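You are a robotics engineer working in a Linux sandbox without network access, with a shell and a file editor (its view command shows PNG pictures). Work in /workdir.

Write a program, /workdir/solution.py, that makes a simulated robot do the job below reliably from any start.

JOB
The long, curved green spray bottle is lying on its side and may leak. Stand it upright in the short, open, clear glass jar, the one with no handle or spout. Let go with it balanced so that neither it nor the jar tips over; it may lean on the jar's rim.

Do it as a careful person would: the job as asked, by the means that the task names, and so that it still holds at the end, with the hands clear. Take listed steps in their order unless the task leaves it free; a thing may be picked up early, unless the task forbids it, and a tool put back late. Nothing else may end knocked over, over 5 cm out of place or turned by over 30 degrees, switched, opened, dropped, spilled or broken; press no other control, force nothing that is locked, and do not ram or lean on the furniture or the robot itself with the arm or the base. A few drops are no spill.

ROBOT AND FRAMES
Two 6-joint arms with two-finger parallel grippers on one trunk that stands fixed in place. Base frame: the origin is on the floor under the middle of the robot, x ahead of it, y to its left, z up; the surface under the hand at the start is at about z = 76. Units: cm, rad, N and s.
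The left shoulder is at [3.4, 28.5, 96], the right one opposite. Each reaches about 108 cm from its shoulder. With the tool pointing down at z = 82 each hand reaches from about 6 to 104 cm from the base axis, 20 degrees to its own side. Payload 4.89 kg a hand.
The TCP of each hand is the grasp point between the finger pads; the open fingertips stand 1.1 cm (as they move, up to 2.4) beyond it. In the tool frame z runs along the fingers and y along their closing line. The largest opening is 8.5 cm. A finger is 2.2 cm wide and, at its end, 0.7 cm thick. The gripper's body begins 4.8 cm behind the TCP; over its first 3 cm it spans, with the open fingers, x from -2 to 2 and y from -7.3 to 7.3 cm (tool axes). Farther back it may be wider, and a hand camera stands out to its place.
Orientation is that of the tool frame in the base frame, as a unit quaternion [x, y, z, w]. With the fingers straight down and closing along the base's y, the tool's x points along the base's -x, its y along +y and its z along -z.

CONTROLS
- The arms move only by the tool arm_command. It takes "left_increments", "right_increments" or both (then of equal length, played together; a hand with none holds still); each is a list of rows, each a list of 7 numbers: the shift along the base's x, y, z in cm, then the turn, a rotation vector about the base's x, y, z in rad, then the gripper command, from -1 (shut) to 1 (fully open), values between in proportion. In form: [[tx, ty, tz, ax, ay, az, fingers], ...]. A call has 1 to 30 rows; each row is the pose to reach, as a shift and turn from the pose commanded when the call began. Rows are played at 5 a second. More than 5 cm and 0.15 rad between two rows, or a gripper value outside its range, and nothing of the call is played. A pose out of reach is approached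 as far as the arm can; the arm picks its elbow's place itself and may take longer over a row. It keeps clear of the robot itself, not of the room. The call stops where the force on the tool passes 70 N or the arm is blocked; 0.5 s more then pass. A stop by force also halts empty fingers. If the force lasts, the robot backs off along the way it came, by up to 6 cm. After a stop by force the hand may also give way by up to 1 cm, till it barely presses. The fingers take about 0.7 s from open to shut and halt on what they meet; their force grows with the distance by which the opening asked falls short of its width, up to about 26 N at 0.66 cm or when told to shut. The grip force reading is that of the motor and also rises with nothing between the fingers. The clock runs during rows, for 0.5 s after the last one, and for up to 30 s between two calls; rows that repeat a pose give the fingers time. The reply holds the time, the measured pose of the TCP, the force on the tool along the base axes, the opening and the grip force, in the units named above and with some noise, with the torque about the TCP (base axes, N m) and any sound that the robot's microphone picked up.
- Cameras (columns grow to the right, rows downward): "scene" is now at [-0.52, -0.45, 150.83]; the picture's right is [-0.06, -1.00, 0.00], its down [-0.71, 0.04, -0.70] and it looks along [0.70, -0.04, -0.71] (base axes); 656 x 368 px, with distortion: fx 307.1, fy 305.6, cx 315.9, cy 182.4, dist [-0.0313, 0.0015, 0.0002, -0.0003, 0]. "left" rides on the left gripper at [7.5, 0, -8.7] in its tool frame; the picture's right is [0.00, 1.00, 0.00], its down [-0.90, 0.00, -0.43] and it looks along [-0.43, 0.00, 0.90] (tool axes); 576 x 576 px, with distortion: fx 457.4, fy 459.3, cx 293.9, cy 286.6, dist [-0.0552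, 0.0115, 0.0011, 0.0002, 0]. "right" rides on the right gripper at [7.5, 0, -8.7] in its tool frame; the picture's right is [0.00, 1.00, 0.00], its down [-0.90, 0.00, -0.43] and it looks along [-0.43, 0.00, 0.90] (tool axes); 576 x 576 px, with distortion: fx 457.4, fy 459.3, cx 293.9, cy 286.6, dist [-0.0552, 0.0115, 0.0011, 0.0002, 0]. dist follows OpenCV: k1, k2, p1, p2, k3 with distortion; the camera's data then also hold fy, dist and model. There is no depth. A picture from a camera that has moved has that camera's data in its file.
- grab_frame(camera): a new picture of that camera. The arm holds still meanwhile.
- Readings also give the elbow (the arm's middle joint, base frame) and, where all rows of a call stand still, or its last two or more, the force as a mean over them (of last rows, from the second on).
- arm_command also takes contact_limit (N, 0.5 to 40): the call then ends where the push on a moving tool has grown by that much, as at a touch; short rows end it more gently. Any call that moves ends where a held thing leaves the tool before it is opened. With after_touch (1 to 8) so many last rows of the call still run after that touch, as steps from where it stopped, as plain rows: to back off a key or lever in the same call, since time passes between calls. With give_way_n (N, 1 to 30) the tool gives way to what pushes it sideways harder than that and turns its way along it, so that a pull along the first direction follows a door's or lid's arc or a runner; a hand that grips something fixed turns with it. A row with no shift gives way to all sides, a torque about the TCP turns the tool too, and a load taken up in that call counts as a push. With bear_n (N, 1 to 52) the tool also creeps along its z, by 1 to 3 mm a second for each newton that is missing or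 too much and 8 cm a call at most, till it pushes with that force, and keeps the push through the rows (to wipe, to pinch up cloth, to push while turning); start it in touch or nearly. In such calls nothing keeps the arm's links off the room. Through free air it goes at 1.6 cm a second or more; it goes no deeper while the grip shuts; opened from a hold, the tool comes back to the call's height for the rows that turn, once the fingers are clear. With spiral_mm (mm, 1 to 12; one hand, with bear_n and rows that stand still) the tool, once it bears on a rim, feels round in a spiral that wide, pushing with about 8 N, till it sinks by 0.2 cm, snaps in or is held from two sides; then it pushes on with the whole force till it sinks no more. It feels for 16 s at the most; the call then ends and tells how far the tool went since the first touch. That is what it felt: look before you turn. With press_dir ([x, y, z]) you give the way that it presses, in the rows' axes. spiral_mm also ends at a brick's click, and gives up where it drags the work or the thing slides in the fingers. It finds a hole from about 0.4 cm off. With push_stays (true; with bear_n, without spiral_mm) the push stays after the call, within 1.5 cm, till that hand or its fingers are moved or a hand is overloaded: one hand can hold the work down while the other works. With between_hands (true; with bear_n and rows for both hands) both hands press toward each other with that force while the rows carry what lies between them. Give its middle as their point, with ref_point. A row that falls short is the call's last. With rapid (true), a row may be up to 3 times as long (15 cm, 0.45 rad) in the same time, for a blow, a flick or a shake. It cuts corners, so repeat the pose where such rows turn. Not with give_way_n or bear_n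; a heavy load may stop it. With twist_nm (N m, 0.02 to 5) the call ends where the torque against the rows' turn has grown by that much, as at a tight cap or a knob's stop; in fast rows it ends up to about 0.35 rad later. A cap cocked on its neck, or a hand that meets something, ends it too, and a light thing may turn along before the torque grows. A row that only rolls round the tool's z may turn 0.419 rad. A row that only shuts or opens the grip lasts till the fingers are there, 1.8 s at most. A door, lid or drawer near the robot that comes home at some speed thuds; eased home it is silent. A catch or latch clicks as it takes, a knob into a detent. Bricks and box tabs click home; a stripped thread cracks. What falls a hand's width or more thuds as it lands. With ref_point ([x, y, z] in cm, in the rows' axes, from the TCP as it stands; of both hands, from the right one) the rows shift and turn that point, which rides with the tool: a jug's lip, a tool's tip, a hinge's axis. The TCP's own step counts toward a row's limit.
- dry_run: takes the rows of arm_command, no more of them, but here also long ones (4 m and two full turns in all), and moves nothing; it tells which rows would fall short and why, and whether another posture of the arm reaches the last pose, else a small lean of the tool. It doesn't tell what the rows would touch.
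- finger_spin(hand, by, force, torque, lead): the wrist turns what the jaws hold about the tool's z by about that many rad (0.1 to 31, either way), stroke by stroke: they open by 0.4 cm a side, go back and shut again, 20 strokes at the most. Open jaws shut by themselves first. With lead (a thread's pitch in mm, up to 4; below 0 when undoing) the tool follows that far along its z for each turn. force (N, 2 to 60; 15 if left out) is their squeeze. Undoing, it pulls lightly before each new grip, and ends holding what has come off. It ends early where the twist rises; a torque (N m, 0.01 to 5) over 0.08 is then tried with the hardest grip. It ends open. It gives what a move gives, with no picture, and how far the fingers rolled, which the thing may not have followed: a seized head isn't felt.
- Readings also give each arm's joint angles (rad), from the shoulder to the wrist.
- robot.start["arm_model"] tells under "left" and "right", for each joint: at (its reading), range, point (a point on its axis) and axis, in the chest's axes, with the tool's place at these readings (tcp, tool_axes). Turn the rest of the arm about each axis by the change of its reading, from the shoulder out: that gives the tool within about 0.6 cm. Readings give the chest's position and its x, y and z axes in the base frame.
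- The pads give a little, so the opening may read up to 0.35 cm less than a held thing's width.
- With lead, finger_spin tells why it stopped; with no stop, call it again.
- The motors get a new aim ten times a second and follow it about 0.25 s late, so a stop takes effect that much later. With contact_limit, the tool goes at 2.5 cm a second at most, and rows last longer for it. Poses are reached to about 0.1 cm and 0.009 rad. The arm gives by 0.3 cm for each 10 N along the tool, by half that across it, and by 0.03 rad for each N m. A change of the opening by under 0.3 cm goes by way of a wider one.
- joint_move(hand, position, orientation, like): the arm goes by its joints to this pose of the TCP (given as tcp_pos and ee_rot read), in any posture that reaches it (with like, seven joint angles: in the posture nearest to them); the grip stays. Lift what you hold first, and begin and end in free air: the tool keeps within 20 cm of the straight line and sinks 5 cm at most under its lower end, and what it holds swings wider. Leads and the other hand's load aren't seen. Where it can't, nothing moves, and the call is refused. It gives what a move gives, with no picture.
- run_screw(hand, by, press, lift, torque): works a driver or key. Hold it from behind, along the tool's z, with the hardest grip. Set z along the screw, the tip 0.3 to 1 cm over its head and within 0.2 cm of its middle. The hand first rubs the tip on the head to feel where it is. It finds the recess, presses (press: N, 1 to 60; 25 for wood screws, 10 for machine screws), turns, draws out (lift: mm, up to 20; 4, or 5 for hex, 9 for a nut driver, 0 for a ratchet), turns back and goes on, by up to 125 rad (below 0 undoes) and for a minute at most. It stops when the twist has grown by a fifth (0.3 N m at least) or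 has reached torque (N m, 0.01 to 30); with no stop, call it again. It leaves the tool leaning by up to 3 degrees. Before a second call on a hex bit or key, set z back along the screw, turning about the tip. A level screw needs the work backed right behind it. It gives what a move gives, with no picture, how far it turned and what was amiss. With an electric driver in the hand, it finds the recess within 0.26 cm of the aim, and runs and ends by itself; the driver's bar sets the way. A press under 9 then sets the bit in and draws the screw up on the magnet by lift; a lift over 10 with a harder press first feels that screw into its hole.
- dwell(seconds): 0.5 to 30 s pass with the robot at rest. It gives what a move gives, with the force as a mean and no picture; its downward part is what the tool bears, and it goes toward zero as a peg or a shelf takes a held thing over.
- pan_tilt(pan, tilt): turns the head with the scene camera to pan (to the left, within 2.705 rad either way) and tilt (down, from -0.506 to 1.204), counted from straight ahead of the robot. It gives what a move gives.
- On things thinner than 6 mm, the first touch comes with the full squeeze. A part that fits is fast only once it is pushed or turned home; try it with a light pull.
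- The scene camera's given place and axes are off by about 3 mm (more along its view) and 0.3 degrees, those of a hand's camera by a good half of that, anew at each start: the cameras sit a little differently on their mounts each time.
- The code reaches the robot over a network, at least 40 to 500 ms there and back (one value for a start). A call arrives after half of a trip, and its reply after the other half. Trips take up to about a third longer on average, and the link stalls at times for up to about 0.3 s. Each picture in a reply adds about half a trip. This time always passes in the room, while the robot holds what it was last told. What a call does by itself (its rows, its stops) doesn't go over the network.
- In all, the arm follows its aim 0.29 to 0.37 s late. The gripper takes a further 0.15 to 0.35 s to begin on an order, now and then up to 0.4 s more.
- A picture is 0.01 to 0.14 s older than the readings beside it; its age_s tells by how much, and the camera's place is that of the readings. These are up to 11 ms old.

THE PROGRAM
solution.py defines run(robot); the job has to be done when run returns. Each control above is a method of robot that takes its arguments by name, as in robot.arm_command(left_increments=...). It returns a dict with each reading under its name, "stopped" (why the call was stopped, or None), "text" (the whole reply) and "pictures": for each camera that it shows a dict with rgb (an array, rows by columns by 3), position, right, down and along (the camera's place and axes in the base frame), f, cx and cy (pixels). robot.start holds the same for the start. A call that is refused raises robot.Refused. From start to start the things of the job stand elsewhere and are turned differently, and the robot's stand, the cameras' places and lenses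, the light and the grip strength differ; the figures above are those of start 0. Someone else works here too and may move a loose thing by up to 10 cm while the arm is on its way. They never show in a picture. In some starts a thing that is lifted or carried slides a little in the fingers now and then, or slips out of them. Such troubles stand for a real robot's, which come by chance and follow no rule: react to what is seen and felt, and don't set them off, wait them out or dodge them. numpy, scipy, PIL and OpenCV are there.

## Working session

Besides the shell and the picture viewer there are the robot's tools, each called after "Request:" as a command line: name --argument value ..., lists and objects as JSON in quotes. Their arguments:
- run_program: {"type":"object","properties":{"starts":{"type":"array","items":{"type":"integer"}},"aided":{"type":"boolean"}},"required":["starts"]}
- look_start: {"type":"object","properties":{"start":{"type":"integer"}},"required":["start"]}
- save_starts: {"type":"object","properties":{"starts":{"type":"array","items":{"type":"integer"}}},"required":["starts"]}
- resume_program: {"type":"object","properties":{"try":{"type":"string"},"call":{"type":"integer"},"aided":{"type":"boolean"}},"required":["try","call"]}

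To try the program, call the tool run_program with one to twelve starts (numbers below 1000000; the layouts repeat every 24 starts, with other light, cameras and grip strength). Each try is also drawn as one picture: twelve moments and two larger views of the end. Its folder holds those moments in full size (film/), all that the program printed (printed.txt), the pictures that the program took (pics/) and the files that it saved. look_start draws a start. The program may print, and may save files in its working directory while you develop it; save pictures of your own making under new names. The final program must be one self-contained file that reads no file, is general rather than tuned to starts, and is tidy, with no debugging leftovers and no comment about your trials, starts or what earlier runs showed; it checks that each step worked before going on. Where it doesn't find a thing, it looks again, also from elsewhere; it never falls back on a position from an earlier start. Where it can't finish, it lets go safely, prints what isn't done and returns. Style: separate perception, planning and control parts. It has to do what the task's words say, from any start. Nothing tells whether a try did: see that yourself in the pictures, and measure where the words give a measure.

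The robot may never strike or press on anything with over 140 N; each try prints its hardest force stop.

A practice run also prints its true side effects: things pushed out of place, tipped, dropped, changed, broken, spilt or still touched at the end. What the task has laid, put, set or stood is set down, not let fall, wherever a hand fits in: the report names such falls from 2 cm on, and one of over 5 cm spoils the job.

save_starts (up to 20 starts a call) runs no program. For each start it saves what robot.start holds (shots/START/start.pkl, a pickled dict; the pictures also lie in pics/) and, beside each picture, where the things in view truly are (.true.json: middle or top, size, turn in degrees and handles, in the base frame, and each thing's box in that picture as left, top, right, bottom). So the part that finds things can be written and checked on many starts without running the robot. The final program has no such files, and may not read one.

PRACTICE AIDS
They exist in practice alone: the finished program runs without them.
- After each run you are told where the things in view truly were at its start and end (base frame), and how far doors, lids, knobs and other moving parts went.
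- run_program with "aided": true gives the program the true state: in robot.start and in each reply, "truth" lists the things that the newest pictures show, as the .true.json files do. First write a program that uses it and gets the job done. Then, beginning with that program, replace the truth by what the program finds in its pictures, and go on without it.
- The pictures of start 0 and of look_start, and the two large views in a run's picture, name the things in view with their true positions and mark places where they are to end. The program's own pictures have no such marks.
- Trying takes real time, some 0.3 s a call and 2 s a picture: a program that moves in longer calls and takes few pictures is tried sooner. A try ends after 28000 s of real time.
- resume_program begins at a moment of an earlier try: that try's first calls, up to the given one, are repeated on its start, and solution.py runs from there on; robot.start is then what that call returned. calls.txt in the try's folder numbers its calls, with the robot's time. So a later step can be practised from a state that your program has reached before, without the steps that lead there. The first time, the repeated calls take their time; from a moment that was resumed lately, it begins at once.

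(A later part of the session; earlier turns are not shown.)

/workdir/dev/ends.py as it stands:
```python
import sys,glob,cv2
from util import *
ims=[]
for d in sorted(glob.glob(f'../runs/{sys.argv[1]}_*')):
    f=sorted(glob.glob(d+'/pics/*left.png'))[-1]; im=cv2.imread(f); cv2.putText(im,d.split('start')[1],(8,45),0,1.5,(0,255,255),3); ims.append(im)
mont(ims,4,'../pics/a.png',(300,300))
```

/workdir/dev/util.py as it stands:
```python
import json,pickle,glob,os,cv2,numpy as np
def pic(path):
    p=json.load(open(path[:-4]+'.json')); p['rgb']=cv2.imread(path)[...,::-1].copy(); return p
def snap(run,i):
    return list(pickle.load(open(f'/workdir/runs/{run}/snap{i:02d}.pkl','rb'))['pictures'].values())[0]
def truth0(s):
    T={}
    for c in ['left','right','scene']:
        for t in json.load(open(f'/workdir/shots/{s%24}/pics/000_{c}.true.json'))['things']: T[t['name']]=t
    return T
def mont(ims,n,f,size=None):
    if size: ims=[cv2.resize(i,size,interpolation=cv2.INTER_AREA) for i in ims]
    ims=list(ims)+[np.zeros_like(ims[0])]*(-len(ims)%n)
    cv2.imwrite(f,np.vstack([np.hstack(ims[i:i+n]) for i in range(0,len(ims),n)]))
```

Request:
run_program --starts '[164,188,212,146,144,145,147,148,149,150,151,152]'

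```text
start 164: the program ran to its end; ended at 109 s after 48 calls; force stops 0; side effects: none; picture: runs/027_start164/film.png
truly, at the start (base frame, cm): spray bottle middle [48.7, 0.9, 77.8], turned 120.0 degrees; glass jar middle [101.6, -3.9, 81.7], turned 61.0 degrees; jar lid middle [78.0, 35.0, 76.7], turned -90.0 degrees; long spline bit middle [71.8, -32.2, 77.4], turned -102.0 degrees; long spline bit middle [73.3, -32.5, 77.4], turned -102.0 degrees; long hex bit middle [74.8, -32.7, 77.4], turned -102.0 degrees; twist lid middle [94.4, 12.5, 101.3], turned -60.0 degrees; long hex bit middle [76.4, -33.1, 77.4], turned -102.0 degrees; long star bit middle [80.1, -33.9, 77.4], turned -102.0 degrees; big ratchet middle [81.3, -24.4, 77.8], turned 177.0 degrees; long star bit middle [81.7, -34.2, 77.4], turned -102.0 degrees; bit case middle [80.6, -33.4, 77.0], turned -102.0 degrees; spinner handle middle [73.5, -14.4, 77.2], turned 100.0 degrees; bit case lid middle [78.1, -44.8, 77.2], turned to 180.0 degrees (shut 0.0, open 180.0); bit case catch middle [75.6, -50.5, 78.5], turned to -0.0 degrees (shut 0.0, open 25.0); short hex bit middle [83.1, -36.9, 77.4], turned -102.0 degrees
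truly, at the end (base frame, cm): spray bottle middle [101.2, -5.0, 93.8], turned 102.0 degrees; glass jar middle [101.3, -3.6, 81.8], turned 72.0 degrees; twist lid middle [94.4, 12.5, 101.3], turned -60.0 degrees; spray trigger middle [101.9, -4.5, 103.0], turned to -0.0 degrees (shut 0.0, open 16.0); blender box lid middle [101.5, -27.8, 105.1], turned to -0.0 degrees (shut 0.0, open 150.0); juice bottle middle [94.4, 12.5, 88.8], turned -60.0 degrees; valve housing middle [85.7, -3.5, 79.3], turned -90.0 degrees; water bottle cap middle [115.2, 16.4, 102.3], turned -90.0 degrees; reducer body middle [74.7, 1.2, 78.3], turned -90.0 degrees; worn sealing ring middle [74.2, -7.8, 76.9], turned -90.0 degrees; reducer cover middle [74.6, -7.9, 76.6], turned -90.0 degrees; small socket middle [81.7, -13.1, 76.6], turned 100.0 degrees; tar flake middle [81.8, -10.1, 76.1], turned -90.0 degrees; sheet of squared paper middle [80.2, -3.4, 76.0], its own corners [[69.9, 13.1, 76.0], [69.9, -19.9, 76.0], [90.5, -19.9, 76.0], [90.5, 13.1, 76.0]], 100% lying open; small ratchet reverse lever middle [83.8, -17.6, 77.4], turned to 25.0 degrees (shut -25.0, open 25.0); spinner handle middle [73.5, -14.4, 77.2], turned 100.0 degrees
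truly, parts that move: bit case lid turns from 0 (shut) to 180 (open) degrees: 180 at the start, 180 to 180 on the way, 180 at the end; bit case catch turns from 0 (shut) to 25 (open) degrees: -0 at the start, -0 to -0 on the way, -0 at the end; blender box lid turns from 0 (shut) to 150 (open) degrees: -0 at the start, -0 to -0 on the way, -0 at the end; small ratchet reverse lever turns from -25 (shut) to 25 (open) degrees: 25 at the start, 25 to 25 on the way, 25 at the end; small ratchet release button slides from 0 (shut) to 3 (open) mm: -0 at the start, -0 to -0 on the way, -0 at the end; small ratchet drive turns from 0 (shut) to 360 (open) degrees: 0 at the start, 0 to 0 on the way, 0 at the end; big ratchet reverse lever turns from -25 (shut) to 25 (open) degrees: 25 at the start, 25 to 25 on the way, 25 at the end; spray trigger turns from 0 (shut) to 16 (open) degrees: -0 at the start, -0 to -0 on the way, -0 at the end
Done: the bottle stands in the jar.

start 188: the program ran to its end; ended at 102 s after 47 calls; force stops 0; side effects: none; picture: runs/027_start188/film.png
truly, at the start (base frame, cm): spray bottle middle [48.7, 0.9, 77.8], turned 120.0 degrees; glass jar middle [101.6, -3.9, 81.7], turned 61.0 degrees; twist lid middle [94.4, 12.5, 101.3], turned -60.0 degrees; jar lid middle [78.0, 35.0, 76.7], turned -90.0 degrees; spray trigger middle [55.2, -5.7, 77.4], turned to -0.0 degrees (shut 0.0, open 16.0); long spline bit middle [71.8, -32.2, 77.4], turned -102.0 degrees; spinner handle middle [73.5, -14.4, 77.2], turned 100.0 degrees; long spline bit middle [73.3, -32.5, 77.4], turned -102.0 degrees; blue-striped spanner middle [80.8, 15.1, 76.3], turned -90.0 degrees; worn diaphragm middle [79.7, 10.1, 76.1], turned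 -90.0 degrees; long hex bit middle [74.8, -32.7, 77.4], turned -102.0 degrees; reducer body middle [74.7, 1.2, 78.3], turned -90.0 degrees; juice bottle middle [94.4, 12.5, 88.8], turned -60.0 degrees; long hex bit middle [76.4, -33.1, 77.4], turned -102.0 degrees
truly, at the end (base frame, cm): spray bottle middle [101.0, -4.8, 93.5], turned 98.0 degrees; glass jar middle [101.4, -3.0, 81.8], turned 70.0 degrees; twist lid middle [94.4, 12.5, 101.3], turned -60.0 degrees; spray trigger middle [101.3, -4.5, 102.7], turned to -0.0 degrees (shut 0.0, open 16.0); blender box lid middle [101.5, -27.8, 105.1], turned to -0.0 degrees (shut 0.0, open 150.0); juice bottle middle [94.4, 12.5, 88.8], turned -60.0 degrees; valve housing middle [85.7, -3.5, 79.3], turned -90.0 degrees; reducer body middle [74.7, 1.2, 78.3], turned -90.0 degrees; worn sealing ring middle [74.2, -7.8, 76.9], turned -90.0 degrees; reducer cover middle [74.6, -7.9, 76.6], turned -90.0 degrees; tar flake middle [80.0, -8.8, 76.1], turned -90.0 degrees; small socket middle [81.7, -13.1, 76.6], turned 100.0 degrees; tar flake middle [81.8, -10.1, 76.1], turned -90.0 degrees; sheet of squared paper middle [80.2, -3.4, 76.0], its own corners [[69.9, 13.1, 76.0], [69.9, -19.9, 76.0], [90.5, -19.9, 76.0], [90.5, 13.1, 76.0]], 100% lying open; water bottle cap middle [115.2, 16.4, 102.3], turned -90.0 degrees; spinner handle middle [73.5, -14.4, 77.2], turned 100.0 degrees
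truly, parts that move: spray trigger turns from 0 (shut) to 16 (open) degrees: -0 at the start, -0 to -0 on the way, -0 at the end; blender box lid turns from 0 (shut) to 150 (open) degrees: -0 at the start, -0 to -0 on the way, -0 at the end; small ratchet reverse lever turns from -25 (shut) to 25 (open) degrees: 25 at the start, 25 to 25 on the way, 25 at the end; small ratchet release button slides from 0 (shut) to 3 (open) mm: -0 at the start, -0 to -0 on the way, -0 at the end; big ratchet reverse lever turns from -25 (shut) to 25 (open) degrees: 25 at the start, 25 to 25 on the way, 25 at the end; champagne glass box lid turns from 0 (shut) to 150 (open) degrees: -0 at the start, -0 to -0 on the way, -0 at the end
Done: the bottle stands in the jar.

start 212: the program ran to its end; ended at 123 s after 49 calls; force stops 0; side effects: none; picture: runs/027_start212/film.png
truly, at the start (base frame, cm): spray bottle middle [48.7, 0.9, 77.8], turned 120.0 degrees; glass jar middle [101.6, -3.9, 81.7], turned 61.0 degrees; twist lid middle [94.4, 12.5, 101.3], turned -60.0 degrees; long spline bit middle [71.8, -32.2, 77.4], turned -102.0 degrees; long spline bit middle [73.3, -32.5, 77.4], turned -102.0 degrees; long hex bit middle [74.8, -32.7, 77.4], turned -102.0 degrees; spinner handle middle [73.5, -14.4, 77.2], turned 100.0 degrees; jar lid middle [78.0, 35.0, 76.7], turned -90.0 degrees; long hex bit middle [76.4, -33.1, 77.4], turned -102.0 degrees; blue-striped spanner middle [80.8, 15.1, 76.3], turned -90.0 degrees; worn diaphragm middle [79.7, 10.1, 76.1], turned -90.0 degrees; big ratchet middle [81.3, -24.4, 77.8], turned 177.0 degrees; reducer body middle [74.7, 1.2, 78.3], turned -90.0 degrees; small ratchet middle [79.9, -19.6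, 77.1], turned -164.0 degrees; juice bottle middle [94.4, 12.5, 88.8], turned -60.0 degrees; long star bit middle [80.1, -33.9, 77.4], turned -102.0 degrees
truly, at the end (base frame, cm): spray bottle middle [101.4, -4.6, 93.5], turned 103.0 degrees; glass jar middle [101.5, -3.0, 81.8], turned 68.0 degrees; twist lid middle [94.4, 12.5, 101.3], turned -60.0 degrees; spray trigger middle [102.1, -4.2, 102.7], turned to -0.0 degrees (shut 0.0, open 16.0); blender box lid middle [101.5, -27.8, 105.1], turned to -0.0 degrees (shut 0.0, open 150.0); juice bottle middle [94.4, 12.5, 88.8], turned -60.0 degrees; valve housing middle [85.7, -3.5, 79.3], turned -90.0 degrees; reducer body middle [74.7, 1.2, 78.3], turned -90.0 degrees; worn sealing ring middle [74.2, -7.8, 76.9], turned -90.0 degrees; reducer cover middle [74.6, -7.9, 76.6], turned -90.0 degrees; tar flake middle [80.0, -8.8, 76.1], turned -90.0 degrees; small socket middle [81.7, -13.1, 76.6], turned 100.0 degrees; water bottle cap middle [115.2, 16.4, 102.3], turned -90.0 degrees; tar flake middle [81.8, -10.1, 76.1], turned -90.0 degrees; sheet of squared paper middle [80.2, -3.4, 76.0], its own corners [[69.9, 13.1, 76.0], [69.9, -19.9, 76.0], [90.5, -19.9, 76.0], [90.5, 13.1, 76.0]], 100% lying open; small ratchet reverse lever middle [83.8, -17.6, 77.4], turned to 25.0 degrees (shut -25.0, open 25.0)
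truly, parts that move: spray trigger turns from 0 (shut) to 16 (open) degrees: -0 at the start, -0 to -0 on the way, -0 at the end; blender box lid turns from 0 (shut) to 150 (open) degrees: -0 at the start, -0 to -0 on the way, -0 at the end; small ratchet reverse lever turns from -25 (shut) to 25 (open) degrees: 25 at the start, 25 to 25 on the way, 25 at the end; small ratchet release button slides from 0 (shut) to 3 (open) mm: -0 at the start, -0 to -0 on the way, -0 at the end; big ratchet reverse lever turns from -25 (shut) to 25 (open) degrees: 25 at the start, 25 to 25 on the way, 25 at the end; champagne glass box lid turns from 0 (shut) to 150 (open) degrees: -0 at the start, -0 to -0 on the way, -0 at the end
Done: the bottle stands in the jar.

start 146: the program ran to its end; ended at 104 s after 48 calls; force stops 0; side effects: none; picture: runs/027_start146/film.png
truly, at the start (base frame, cm): spray bottle middle [46.6, 10.2, 77.8], turned 179.0 degrees; glass jar middle [97.2, -7.9, 81.7], turned -19.0 degrees; spinner handle middle [68.5, -19.4, 77.2], turned 100.0 degrees; worn sealing ring middle [69.2, -12.8, 76.9], turned -90.0 degrees; reducer cover middle [69.6, -12.9, 76.6], turned -90.0 degrees; spray trigger middle [55.5, 12.4, 77.4], turned to -0.0 degrees (shut 0.0, open 16.0); reducer body middle [69.7, -3.8, 78.3], turned -90.0 degrees; small ratchet middle [74.9, -24.6, 77.1], turned -164.0 degrees; twist lid middle [89.3, 7.6, 101.3], turned -60.0 degrees; small socket middle [76.7, -18.1, 76.6], turned 100.0 degrees; big ratchet middle [76.3, -29.4, 77.8], turned 177.0 degrees
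truly, at the end (base frame, cm): spray bottle middle [96.9, -10.4, 93.0], turned 90.0 degrees; glass jar middle [97.0, -8.7, 81.7], turned -22.0 degrees; twist lid middle [89.3, 7.6, 101.3], turned -60.0 degrees; spray trigger middle [97.2, -10.3, 102.3], turned to -0.0 degrees (shut 0.0, open 16.0); blender box lid middle [96.5, -32.8, 105.1], turned to -0.0 degrees (shut 0.0, open 150.0); juice bottle middle [89.3, 7.6, 88.8], turned -60.0 degrees; valve housing middle [80.7, -8.5, 79.3], turned -90.0 degrees; reducer body middle [69.7, -3.8, 78.3], turned -90.0 degrees; worn sealing ring middle [69.2, -12.8, 76.9], turned -90.0 degrees; reducer cover middle [69.6, -12.9, 76.6], turned -90.0 degrees; tar flake middle [75.0, -13.8, 76.1], turned -90.0 degrees; water bottle cap middle [110.2, 11.4, 102.3], turned -90.0 degrees; small socket middle [76.7, -18.1, 76.6], turned 100.0 degrees; sheet of squared paper middle [75.2, -8.4, 76.0], its own corners [[64.9, 8.1, 76.0], [64.9, -24.9, 76.0], [85.5, -24.9, 76.0], [85.5, 8.1, 76.0]], 100% lying open; tar flake middle [76.8, -15.1, 76.1], turned -90.0 degrees; flat screwdriver middle [82.6, -17.0, 77.1], turned 48.0 degrees
truly, parts that move: spray trigger turns from 0 (shut) to 16 (open) degrees: -0 at the start, -0 to -0 on the way, -0 at the end; blender box lid turns from 0 (shut) to 150 (open) degrees: -0 at the start, -0 to -0 on the way, -0 at the end; champagne glass box lid turns from 0 (shut) to 150 (open) degrees: -0 at the start, -0 to -0 on the way, -0 at the end; small ratchet release button slides from 0 (shut) to 3 (open) mm: -0 at the start, -0 to -0 on the way, -0 at the end; small ratchet reverse lever turns from -25 (shut) to 25 (open) degrees: 25 at the start, 25 to 25 on the way, 25 at the end
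Done: the bottle stands in the jar.

start 144: the program ran to its end; ended at 180 s after 75 calls; force stops 0; side effects: none; picture: runs/027_start144/film.png
truly, at the start (base frame, cm): spray bottle middle [61.4, 5.6, 77.8], turned 175.0 degrees; glass jar middle [105.4, -9.2, 81.6], turned -90.0 degrees; spray trigger middle [70.5, 7.1, 77.4], turned to -0.0 degrees (shut 0.0, open 16.0); spinner handle middle [83.5, -24.4, 77.2], turned 100.0 degrees; long spline bit middle [81.8, -42.2, 77.4], turned -102.0 degrees; long spline bit middle [83.3, -42.5, 77.4], turned -102.0 degrees; long hex bit middle [84.8, -42.7, 77.4], turned -102.0 degrees; worn sealing ring middle [84.2, -17.8, 76.9], turned -90.0 degrees; long hex bit middle [86.4, -43.1, 77.4], turned -102.0 degrees
truly, at the end (base frame, cm): spray bottle middle [105.0, -10.0, 93.0], turned 85.0 degrees; glass jar middle [105.4, -9.2, 81.6], turned -90.0 degrees; twist lid middle [104.4, 2.5, 101.3], turned -60.0 degrees; spray trigger middle [105.5, -8.8, 102.1], turned to -0.0 degrees (shut 0.0, open 16.0); reducer body middle [84.7, -8.8, 78.3], turned -90.0 degrees; worn sealing ring middle [84.2, -17.8, 76.9], turned -90.0 degrees; juice bottle middle [104.4, 2.5, 88.8], turned -60.0 degrees; reducer cover middle [84.6, -17.9, 76.6], turned -90.0 degrees; valve housing middle [95.7, -13.5, 79.3], turned -90.0 degrees; sheet of squared paper middle [90.2, -13.4, 76.0], its own corners [[79.9, 3.1, 76.0], [79.9, -29.9, 76.0], [100.5, -29.9, 76.0], [100.5, 3.1, 76.0]], 100% lying open; spinner handle middle [83.5, -24.4, 77.2], turned 100.0 degrees; small socket middle [91.7, -23.1, 76.6], turned 100.0 degrees; worn diaphragm middle [89.7, 0.1, 76.1], turned -90.0 degrees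; nut middle [95.5, -2.5, 76.4], turned -90.0 degrees; small ratchet reverse lever middle [93.8, -27.6, 77.4], turned to 25.0 degrees (shut -25.0, open 25.0); flat screwdriver middle [97.6, -22.0, 77.1], turned 48.0 degrees
truly, parts that move: spray trigger turns from 0 (shut) to 16 (open) degrees: -0 at the start, -0 to -0 on the way, -0 at the end; blender box lid turns from 0 (shut) to 150 (open) degrees: -0 at the start, -0 to -0 on the way, -0 at the end; small ratchet reverse lever turns from -25 (shut) to 25 (open) degrees: 25 at the start, 25 to 25 on the way, 25 at the end; small ratchet release button slides from 0 (shut) to 3 (open) mm: -0 at the start, -0 to -0 on the way, -0 at the end; champagne glass box lid turns from 0 (shut) to 150 (open) degrees: -0 at the start, -0 to -0 on the way, -0 at the end
Setback: the right arm was stopped in row 9 (right hand): the held thing left the tool; the commanded pose is now the measured one
Done: the bottle stands in the jar.

start 145: the program ran to its end; ended at 98 s after 43 calls; force stops 0; side effects: none; picture: runs/027_start145/film.png
truly, at the start (base frame, cm): spray bottle middle [52.2, 16.2, 77.8], turned -22.0 degrees; glass jar middle [100.4, 0.8, 81.6], turned -90.0 degrees; jar lid middle [83.0, 35.0, 76.7], turned -90.0 degrees; twist lid middle [99.3, 12.6, 101.3], turned -60.0 degrees; washing tray middle [79.0, 61.0, 80.5], turned -88.0 degrees; spray trigger middle [43.0, 17.4, 77.4], turned to -0.0 degrees (shut 0.0, open 16.0); blue-striped spanner middle [85.8, 15.1, 76.3], turned -90.0 degrees
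truly, at the end (base frame, cm): spray bottle middle [100.4, 1.1, 92.8], turned -127.0 degrees; glass jar middle [100.4, 0.8, 81.6], turned -90.0 degrees; twist lid middle [99.3, 12.6, 101.3], turned -60.0 degrees; spray trigger middle [100.8, 3.4, 101.7], turned to -0.0 degrees (shut 0.0, open 16.0); reducer body middle [79.7, 1.2, 78.3], turned -90.0 degrees; worn sealing ring middle [79.2, -7.8, 76.9], turned -90.0 degrees; reducer cover middle [79.6, -7.9, 76.6], turned -90.0 degrees; valve housing middle [90.7, -3.5, 79.3], turned -90.0 degrees; sheet of squared paper middle [85.2, -3.4, 76.0], its own corners [[74.9, 13.1, 76.0], [74.9, -19.9, 76.0], [95.5, -19.9, 76.0], [95.5, 13.1, 76.0]], 100% lying open; spinner handle middle [78.5, -14.4, 77.2], turned 100.0 degrees; juice bottle middle [99.3, 12.6, 88.8], turned -60.0 degrees; tar flake middle [86.8, -10.1, 76.1], turned -90.0 degrees; small socket middle [86.7, -13.1, 76.6], turned 100.0 degrees; worn diaphragm middle [84.7, 10.1, 76.1], turned -90.0 degrees; nut middle [90.5, 7.5, 76.4], turned -90.0 degrees; diaphragm plate middle [90.5, 7.5, 76.1], turned -90.0 degrees
truly, parts that move: spray trigger turns from 0 (shut) to 16 (open) degrees: -0 at the start, -0 to -0 on the way, -0 at the end; blender box lid turns from 0 (shut) to 150 (open) degrees: -0 at the start, -0 to -0 on the way, -0 at the end; small ratchet reverse lever turns from -25 (shut) to 25 (open) degrees: 25 at the start, 25 to 25 on the way, 25 at the end; small ratchet release button slides from 0 (shut) to 3 (open) mm: -0 at the start, -0 to -0 on the way, -0 at the end; champagne glass box lid turns from 0 (shut) to 150 (open) degrees: -0 at the start, -0 to -0 on the way, -0 at the end
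Done: the bottle stands in the jar.

start 147: the program ran to its end; ended at 103 s after 41 calls; force stops 0; side effects: none; picture: runs/027_start147/film.png
truly, at the start (base frame, cm): spray bottle middle [44.4, -16.2, 77.8], turned -80.0 degrees; glass jar middle [95.4, -4.2, 81.6], turned -90.0 degrees; spray trigger middle [40.6, -7.8, 77.4], turned to -0.0 degrees (shut 0.0, open 16.0)
truly, at the end (base frame, cm): spray bottle middle [95.3, -3.9, 92.8], turned -129.0 degrees; glass jar middle [95.4, -4.2, 81.6], turned -90.0 degrees; twist lid middle [94.3, 7.6, 101.3], turned -60.0 degrees; spray trigger middle [95.3, -1.5, 101.7], turned to -0.0 degrees (shut 0.0, open 16.0); reducer body middle [74.7, -3.8, 78.3], turned -90.0 degrees; worn sealing ring middle [74.2, -12.8, 76.9], turned -90.0 degrees; reducer cover middle [74.6, -12.9, 76.6], turned -90.0 degrees; juice bottle middle [94.3, 7.6, 88.8], turned -60.0 degrees; valve housing middle [85.7, -8.5, 79.3], turned -90.0 degrees; sheet of squared paper middle [80.2, -8.4, 76.0], its own corners [[69.9, 8.1, 76.0], [69.9, -24.9, 76.0], [90.5, -24.9, 76.0], [90.5, 8.1, 76.0]], 100% lying open; spinner handle middle [73.5, -19.4, 77.2], turned 100.0 degrees; small socket middle [81.7, -18.1, 76.6], turned 100.0 degrees; worn diaphragm middle [79.7, 5.1, 76.1], turned -90.0 degrees; nut middle [85.5, 2.5, 76.4], turned -90.0 degrees; small ratchet reverse lever middle [83.9, -22.6, 77.4], turned to 25.0 degrees (shut -25.0, open 25.0); small ratchet middle [79.9, -24.6, 77.1], turned -164.0 degrees
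truly, parts that move: spray trigger turns from 0 (shut) to 16 (open) degrees: -0 at the start, -0 to -0 on the way, -0 at the end; blender box lid turns from 0 (shut) to 150 (open) degrees: -0 at the start, -0 to -0 on the way, -0 at the end; small ratchet reverse lever turns from -25 (shut) to 25 (open) degrees: 25 at the start, 25 to 25 on the way, 25 at the end; small ratchet release button slides from 0 (shut) to 3 (open) mm: -0 at the start, -0 to -0 on the way, -0 at the end; champagne glass box lid turns from 0 (shut) to 150 (open) degrees: -0 at the start, -0 to -0 on the way, -0 at the end
Done: the bottle stands in the jar.

start 148: the program ran to its end; ended at 101 s after 44 calls; force stops 0; side effects: none; picture: runs/027_start148/film.png
truly, at the start (base frame, cm): spray bottle middle [39.7, -15.1, 77.8], turned -79.0 degrees; glass jar middle [95.4, -9.2, 81.6], turned -90.0 degrees; spray trigger middle [35.7, -6.8, 77.4], turned to -0.0 degrees (shut 0.0, open 16.0)
truly, at the end (base frame, cm): spray bottle middle [95.6, -9.0, 92.8], turned -122.0 degrees; glass jar middle [95.4, -9.2, 81.6], turned -90.0 degrees; twist lid middle [94.3, 2.6, 101.3], turned -60.0 degrees; spray trigger middle [96.0, -6.6, 101.7], turned to -0.0 degrees (shut 0.0, open 16.0); reducer body middle [74.7, -8.8, 78.3], turned -90.0 degrees; worn sealing ring middle [74.2, -17.8, 76.9], turned -90.0 degrees; reducer cover middle [74.6, -17.9, 76.6], turned -90.0 degrees; valve housing middle [85.7, -13.5, 79.3], turned -90.0 degrees; sheet of squared paper middle [80.2, -13.4, 76.0], its own corners [[69.9, 3.1, 76.0], [69.9, -29.9, 76.0], [90.5, -29.9, 76.0], [90.5, 3.1, 76.0]], 100% lying open; spinner handle middle [73.5, -24.4, 77.2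], turned 100.0 degrees; juice bottle middle [94.3, 2.6, 88.8], turned -60.0 degrees; tar flake middle [81.8, -20.1, 76.1], turned -90.0 degrees; small socket middle [81.7, -23.1, 76.6], turned 100.0 degrees; worn diaphragm middle [79.7, 0.1, 76.1], turned -90.0 degrees; nut middle [85.5, -2.5, 76.4], turned -90.0 degrees; small ratchet reverse lever middle [83.9, -27.6, 77.4], turned to 25.0 degrees (shut -25.0, open 25.0)
truly, parts that move: spray trigger turns from 0 (shut) to 16 (open) degrees: -0 at the start, -0 to -0 on the way, -0 at the end; blender box lid turns from 0 (shut) to 150 (open) degrees: -0 at the start, -0 to -0 on the way, -0 at the end; small ratchet reverse lever turns from -25 (shut) to 25 (open) degrees: 25 at the start, 25 to 25 on the way, 25 at the end; small ratchet release button slides from 0 (shut) to 3 (open) mm: -0 at the start, -0 to -0 on the way, -0 at the end; champagne glass box lid turns from 0 (shut) to 150 (open) degrees: -0 at the start, -0 to -0 on the way, -0 at the end
Done: the bottle stands in the jar.

start 149: the program ran to its end; ended at 219 s after 82 calls; force stops 0; side effects: none; picture: runs/027_start149/film.png
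truly, at the start (base frame, cm): spray bottle middle [40.8, 13.4, 77.8], turned 28.0 degrees; glass jar middle [91.8, -19.5, 81.6], turned 175.0 degrees; reducer body middle [64.7, -18.8, 78.3], turned -90.0 degrees; twist lid middle [84.3, -7.5, 101.3], turned -60.0 degrees; jar lid middle [68.0, 15.0, 76.7], turned -90.0 degrees; worn sealing ring middle [64.2, -27.8, 76.9], turned -90.0 degrees; reducer cover middle [64.6, -27.9, 76.6], turned -90.0 degrees; spinner handle middle [63.5, -34.4, 77.2], turned 100.0 degrees; sheet of squared paper middle [70.2, -23.4, 76.0], its own corners [[59.9, -6.9, 76.0], [59.9, -39.9, 76.0], [80.5, -39.9, 76.0], [80.5, -6.9, 76.0]], 100% lying open; spray trigger middle [34.0, 7.1, 77.4], turned to -0.0 degrees (shut 0.0, open 16.0); worn diaphragm middle [69.7, -9.9, 76.1], turned -90.0 degrees; valve housing middle [75.7, -23.5, 79.3], turned -90.0 degrees; tar flake middle [71.8, -30.1, 76.1], turned -90.0 degrees; small socket middle [71.7, -33.1, 76.6], turned 100.0 degrees; washing tray middle [64.0, 41.0, 80.5], turned -88.0 degrees; small ratchet middle [69.9, -39.6, 77.1], turned -164.0 degrees
truly, at the end (base frame, cm): spray bottle middle [91.6, -19.5, 92.9], turned 84.0 degrees; glass jar middle [91.8, -19.5, 81.6], turned 175.0 degrees; twist lid middle [84.3, -7.5, 101.3], turned -60.0 degrees; spray trigger middle [92.1, -17.5, 101.9], turned to -0.0 degrees (shut 0.0, open 16.0); juice bottle middle [84.3, -7.5, 88.8], turned -60.0 degrees; reducer body middle [64.7, -18.8, 78.3], turned -90.0 degrees; valve housing middle [75.7, -23.5, 79.3], turned -90.0 degrees; water bottle cap middle [105.2, -3.6, 102.3], turned -90.0 degrees; worn sealing ring middle [64.2, -27.8, 76.9], turned -90.0 degrees; sheet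 of squared paper middle [70.2, -23.4, 76.0], its own corners [[59.9, -6.9, 76.0], [59.9, -39.9, 76.0], [80.5, -39.9, 76.0], [80.5, -6.9, 76.0]], 100% lying open; reducer cover middle [64.6, -27.9, 76.6], turned -90.0 degrees; blender box lid middle [91.5, -47.8, 105.1], turned to -0.0 degrees (shut 0.0, open 150.0); tar flake middle [71.8, -30.1, 76.1], turned -90.0 degrees; small socket middle [71.7, -33.1, 76.6], turned 100.0 degrees; flat screwdriver middle [77.6, -32.0, 77.1], turned 48.0 degrees; spinner handle middle [63.5, -34.4, 77.2], turned 100.0 degrees
truly, parts that move: spray trigger turns from 0 (shut) to 16 (open) degrees: -0 at the start, -0 to -0 on the way, -0 at the end; dial turns from 0 (shut) to 355 (open) degrees: 0 at the start, 0 to 0 on the way, 0 at the end; champagne glass box lid turns from 0 (shut) to 150 (open) degrees: -0 at the start, -0 to -0 on the way, -0 at the end; blender box lid turns from 0 (shut) to 150 (open) degrees: -0 at the start, -0 to -0 on the way, -0 at the end; ultrasonic bath power button slides from 0 (shut) to 2 (open) mm: -0 at the start, -0 to -0 on the way, -0 at the end; small ratchet reverse lever turns from -25 (shut) to 25 (open) degrees: 25 at the start, 25 to 25 on the way, 25 at the end; small ratchet release button slides from 0 (shut) to 3 (open) mm: -0 at the start, -0 to -0 on the way, -0 at the end
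Setback: the right arm was stopped in row 8 (right hand): the held thing left the tool; the commanded pose is now the measured one
Done: the bottle stands in the jar.

start 150: the program ran to its end; ended at 102 s after 41 calls; force stops 0; side effects: none; picture: runs/027_start150/film.png
truly, at the start (base frame, cm): spray bottle middle [54.8, -9.1, 77.8], turned 68.0 degrees; glass jar middle [100.4, -4.2, 81.6], turned -90.0 degrees; spray trigger middle [53.6, -18.3, 77.4], turned to -0.0 degrees (shut 0.0, open 16.0); spinner handle middle [78.5, -19.4, 77.2], turned 100.0 degrees; long spline bit middle [76.8, -37.2, 77.4], turned -102.0 degrees; long spline bit middle [78.3, -37.5, 77.4], turned -102.0 degrees; worn sealing ring middle [79.2, -12.8, 76.9], turned -90.0 degrees; reducer cover middle [79.6, -12.9, 76.6], turned -90.0 degrees; long hex bit middle [79.8, -37.7, 77.4], turned -102.0 degrees; small ratchet middle [84.9, -24.6, 77.1], turned -164.0 degrees; long hex bit middle [81.4, -38.1, 77.4], turned -102.0 degrees; big ratchet middle [86.3, -29.4, 77.8], turned 177.0 degrees
truly, at the end (base frame, cm): spray bottle middle [100.3, -4.0, 92.8], turned -128.0 degrees; glass jar middle [100.4, -4.2, 81.6], turned -90.0 degrees; twist lid middle [99.4, 7.5, 101.3], turned -60.0 degrees; spray trigger middle [100.7, -1.6, 101.7], turned to -0.0 degrees (shut 0.0, open 16.0); reducer body middle [79.7, -3.8, 78.3], turned -90.0 degrees; worn sealing ring middle [79.2, -12.8, 76.9], turned -90.0 degrees; reducer cover middle [79.6, -12.9, 76.6], turned -90.0 degrees; valve housing middle [90.7, -8.5, 79.3], turned -90.0 degrees; juice bottle middle [99.4, 7.5, 88.8], turned -60.0 degrees; sheet of squared paper middle [85.2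, -8.4, 76.0], its own corners [[74.9, 8.1, 76.0], [74.9, -24.9, 76.0], [95.5, -24.9, 76.0], [95.5, 8.1, 76.0]], 100% lying open; spinner handle middle [78.5, -19.4, 77.2], turned 100.0 degrees; tar flake middle [86.8, -15.1, 76.1], turned -90.0 degrees; small socket middle [86.7, -18.1, 76.6], turned 100.0 degrees; worn diaphragm middle [84.7, 5.1, 76.1], turned -90.0 degrees; nut middle [90.5, 2.5, 76.4], turned -90.0 degrees; flat screwdriver middle [92.6, -17.0, 77.1], turned 48.0 degrees
truly, parts that move: spray trigger turns from 0 (shut) to 16 (open) degrees: -0 at the start, -0 to -0 on the way, -0 at the end; blender box lid turns from 0 (shut) to 150 (open) degrees: -0 at the start, -0 to -0 on the way, -0 at the end; small ratchet reverse lever turns from -25 (shut) to 25 (open) degrees: 25 at the start, 25 to 25 on the way, 25 at the end; small ratchet release button slides from 0 (shut) to 3 (open) mm: -0 at the start, -0 to -0 on the way, -0 at the end; champagne glass box lid turns from 0 (shut) to 150 (open) degrees: -0 at the start, -0 to -0 on the way, -0 at the end
Done: the bottle stands in the jar.

start 151: the program ran to its end; ended at 95 s after 41 calls; force stops 0; side effects: none; picture: runs/027_start151/film.png
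truly, at the start (base frame, cm): spray bottle middle [57.7, -8.5, 77.8], turned 108.0 degrees; glass jar middle [100.4, -4.2, 81.6], turned -90.0 degrees; spray trigger middle [62.8, -16.3, 77.4], turned to -0.0 degrees (shut 0.0, open 16.0); spinner handle middle [78.5, -19.4, 77.2], turned 100.0 degrees
truly, at the end (base frame, cm): spray bottle middle [100.5, -4.0, 92.8], turned -67.0 degrees; glass jar middle [100.4, -4.2, 81.6], turned -90.0 degrees; twist lid middle [99.4, 7.5, 101.3], turned -60.0 degrees; spray trigger middle [100.9, -1.6, 101.7], turned to -0.0 degrees (shut 0.0, open 16.0); reducer body middle [79.7, -3.8, 78.3], turned -90.0 degrees; worn sealing ring middle [79.2, -12.8, 76.9], turned -90.0 degrees; reducer cover middle [79.6, -12.9, 76.6], turned -90.0 degrees; valve housing middle [90.7, -8.5, 79.3], turned -90.0 degrees; juice bottle middle [99.4, 7.5, 88.8], turned -60.0 degrees; sheet of squared paper middle [85.2, -8.4, 76.0], its own corners [[74.9, 8.1, 76.0], [74.9, -24.9, 76.0], [95.5, -24.9, 76.0], [95.5, 8.1, 76.0]], 100% lying open; spinner handle middle [78.5, -19.4, 77.2], turned 100.0 degrees; small socket middle [86.7, -18.1, 76.6], turned 100.0 degrees; worn diaphragm middle [84.7, 5.1, 76.1], turned -90.0 degrees; nut middle [90.5, 2.5, 76.4], turned -90.0 degrees; small ratchet reverse lever middle [88.8, -22.6, 77.4], turned to 25.0 degrees (shut -25.0, open 25.0); flat screwdriver middle [92.6, -17.0, 77.1], turned 48.0 degrees
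truly, parts that move: spray trigger turns from 0 (shut) to 16 (open) degrees: -0 at the start, -0 to -0 on the way, -0 at the end; blender box lid turns from 0 (shut) to 150 (open) degrees: -0 at the start, -0 to -0 on the way, -0 at the end; small ratchet reverse lever turns from -25 (shut) to 25 (open) degrees: 25 at the start, 25 to 25 on the way, 25 at the end; small ratchet release button slides from 0 (shut) to 3 (open) mm: -0 at the start, -0 to -0 on the way, -0 at the end; champagne glass box lid turns from 0 (shut) to 150 (open) degrees: -0 at the start, -0 to -0 on the way, -0 at the end
Done: the bottle stands in the jar.

start 152: the program ran to its end; ended at 106 s after 42 calls; force stops 0; side effects: none; picture: runs/027_start152/film.png
truly, at the start (base frame, cm): spray bottle middle [43.0, 19.9, 77.8], turned 91.0 degrees; glass jar middle [95.4, -4.2, 81.6], turned -90.0 degrees; washing tray middle [74.0, 56.0, 80.5], turned -88.0 degrees; jar lid middle [78.0, 30.0, 76.7], turned -90.0 degrees; spinner handle middle [73.5, -19.4, 77.2], turned 100.0 degrees; worn sealing ring middle [74.2, -12.8, 76.9], turned -90.0 degrees; reducer cover middle [74.6, -12.9, 76.6], turned -90.0 degrees; reducer body middle [74.7, -3.8, 78.3], turned -90.0 degrees; sponge middle [90.0, 51.0, 77.6]; spray trigger middle [45.5, 11.0, 77.4], turned to -0.0 degrees (shut 0.0, open 16.0); small ratchet middle [79.9, -24.6, 77.1], turned -164.0 degrees
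truly, at the end (base frame, cm): spray bottle middle [95.4, -3.9, 92.8], turned -131.0 degrees; glass jar middle [95.4, -4.2, 81.6], turned -90.0 degrees; twist lid middle [94.3, 7.6, 101.3], turned -60.0 degrees; spray trigger middle [95.7, -1.6, 101.7], turned to -0.0 degrees (shut 0.0, open 16.0); reducer body middle [74.7, -3.8, 78.3], turned -90.0 degrees; worn sealing ring middle [74.2, -12.8, 76.9], turned -90.0 degrees; reducer cover middle [74.6, -12.9, 76.6], turned -90.0 degrees; juice bottle middle [94.3, 7.6, 88.8], turned -60.0 degrees; valve housing middle [85.7, -8.5, 79.3], turned -90.0 degrees; sheet of squared paper middle [80.2, -8.4, 76.0], its own corners [[69.9, 8.1, 76.0], [69.9, -24.9, 76.0], [90.5, -24.9, 76.0], [90.5, 8.1, 76.0]], 100% lying open; spinner handle middle [73.5, -19.4, 77.2], turned 100.0 degrees; small socket middle [81.7, -18.1, 76.6], turned 100.0 degrees; worn diaphragm middle [79.7, 5.1, 76.1], turned -90.0 degrees; nut middle [85.5, 2.5, 76.4], turned -90.0 degrees; flat screwdriver middle [87.6, -17.0, 77.1], turned 48.0 degrees; diaphragm plate middle [85.5, 2.5, 76.1], turned -90.0 degrees
truly, parts that move: spray trigger turns from 0 (shut) to 16 (open) degrees: -0 at the start, -0 to -0 on the way, -0 at the end; blender box lid turns from 0 (shut) to 150 (open) degrees: -0 at the start, -0 to -0 on the way, -0 at the end; small ratchet reverse lever turns from -25 (shut) to 25 (open) degrees: 25 at the start, 25 to 25 on the way, 25 at the end; small ratchet release button slides from 0 (shut) to 3 (open) mm: -0 at the start, -0 to -0 on the way, -0 at the end; champagne glass box lid turns from 0 (shut) to 150 (open) degrees: -0 at the start, -0 to -0 on the way, -0 at the end
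Done: the bottle stands in the jar.
```

```bash
cd /workdir/dev; python ends.py 027
```

```text
(no output)
```

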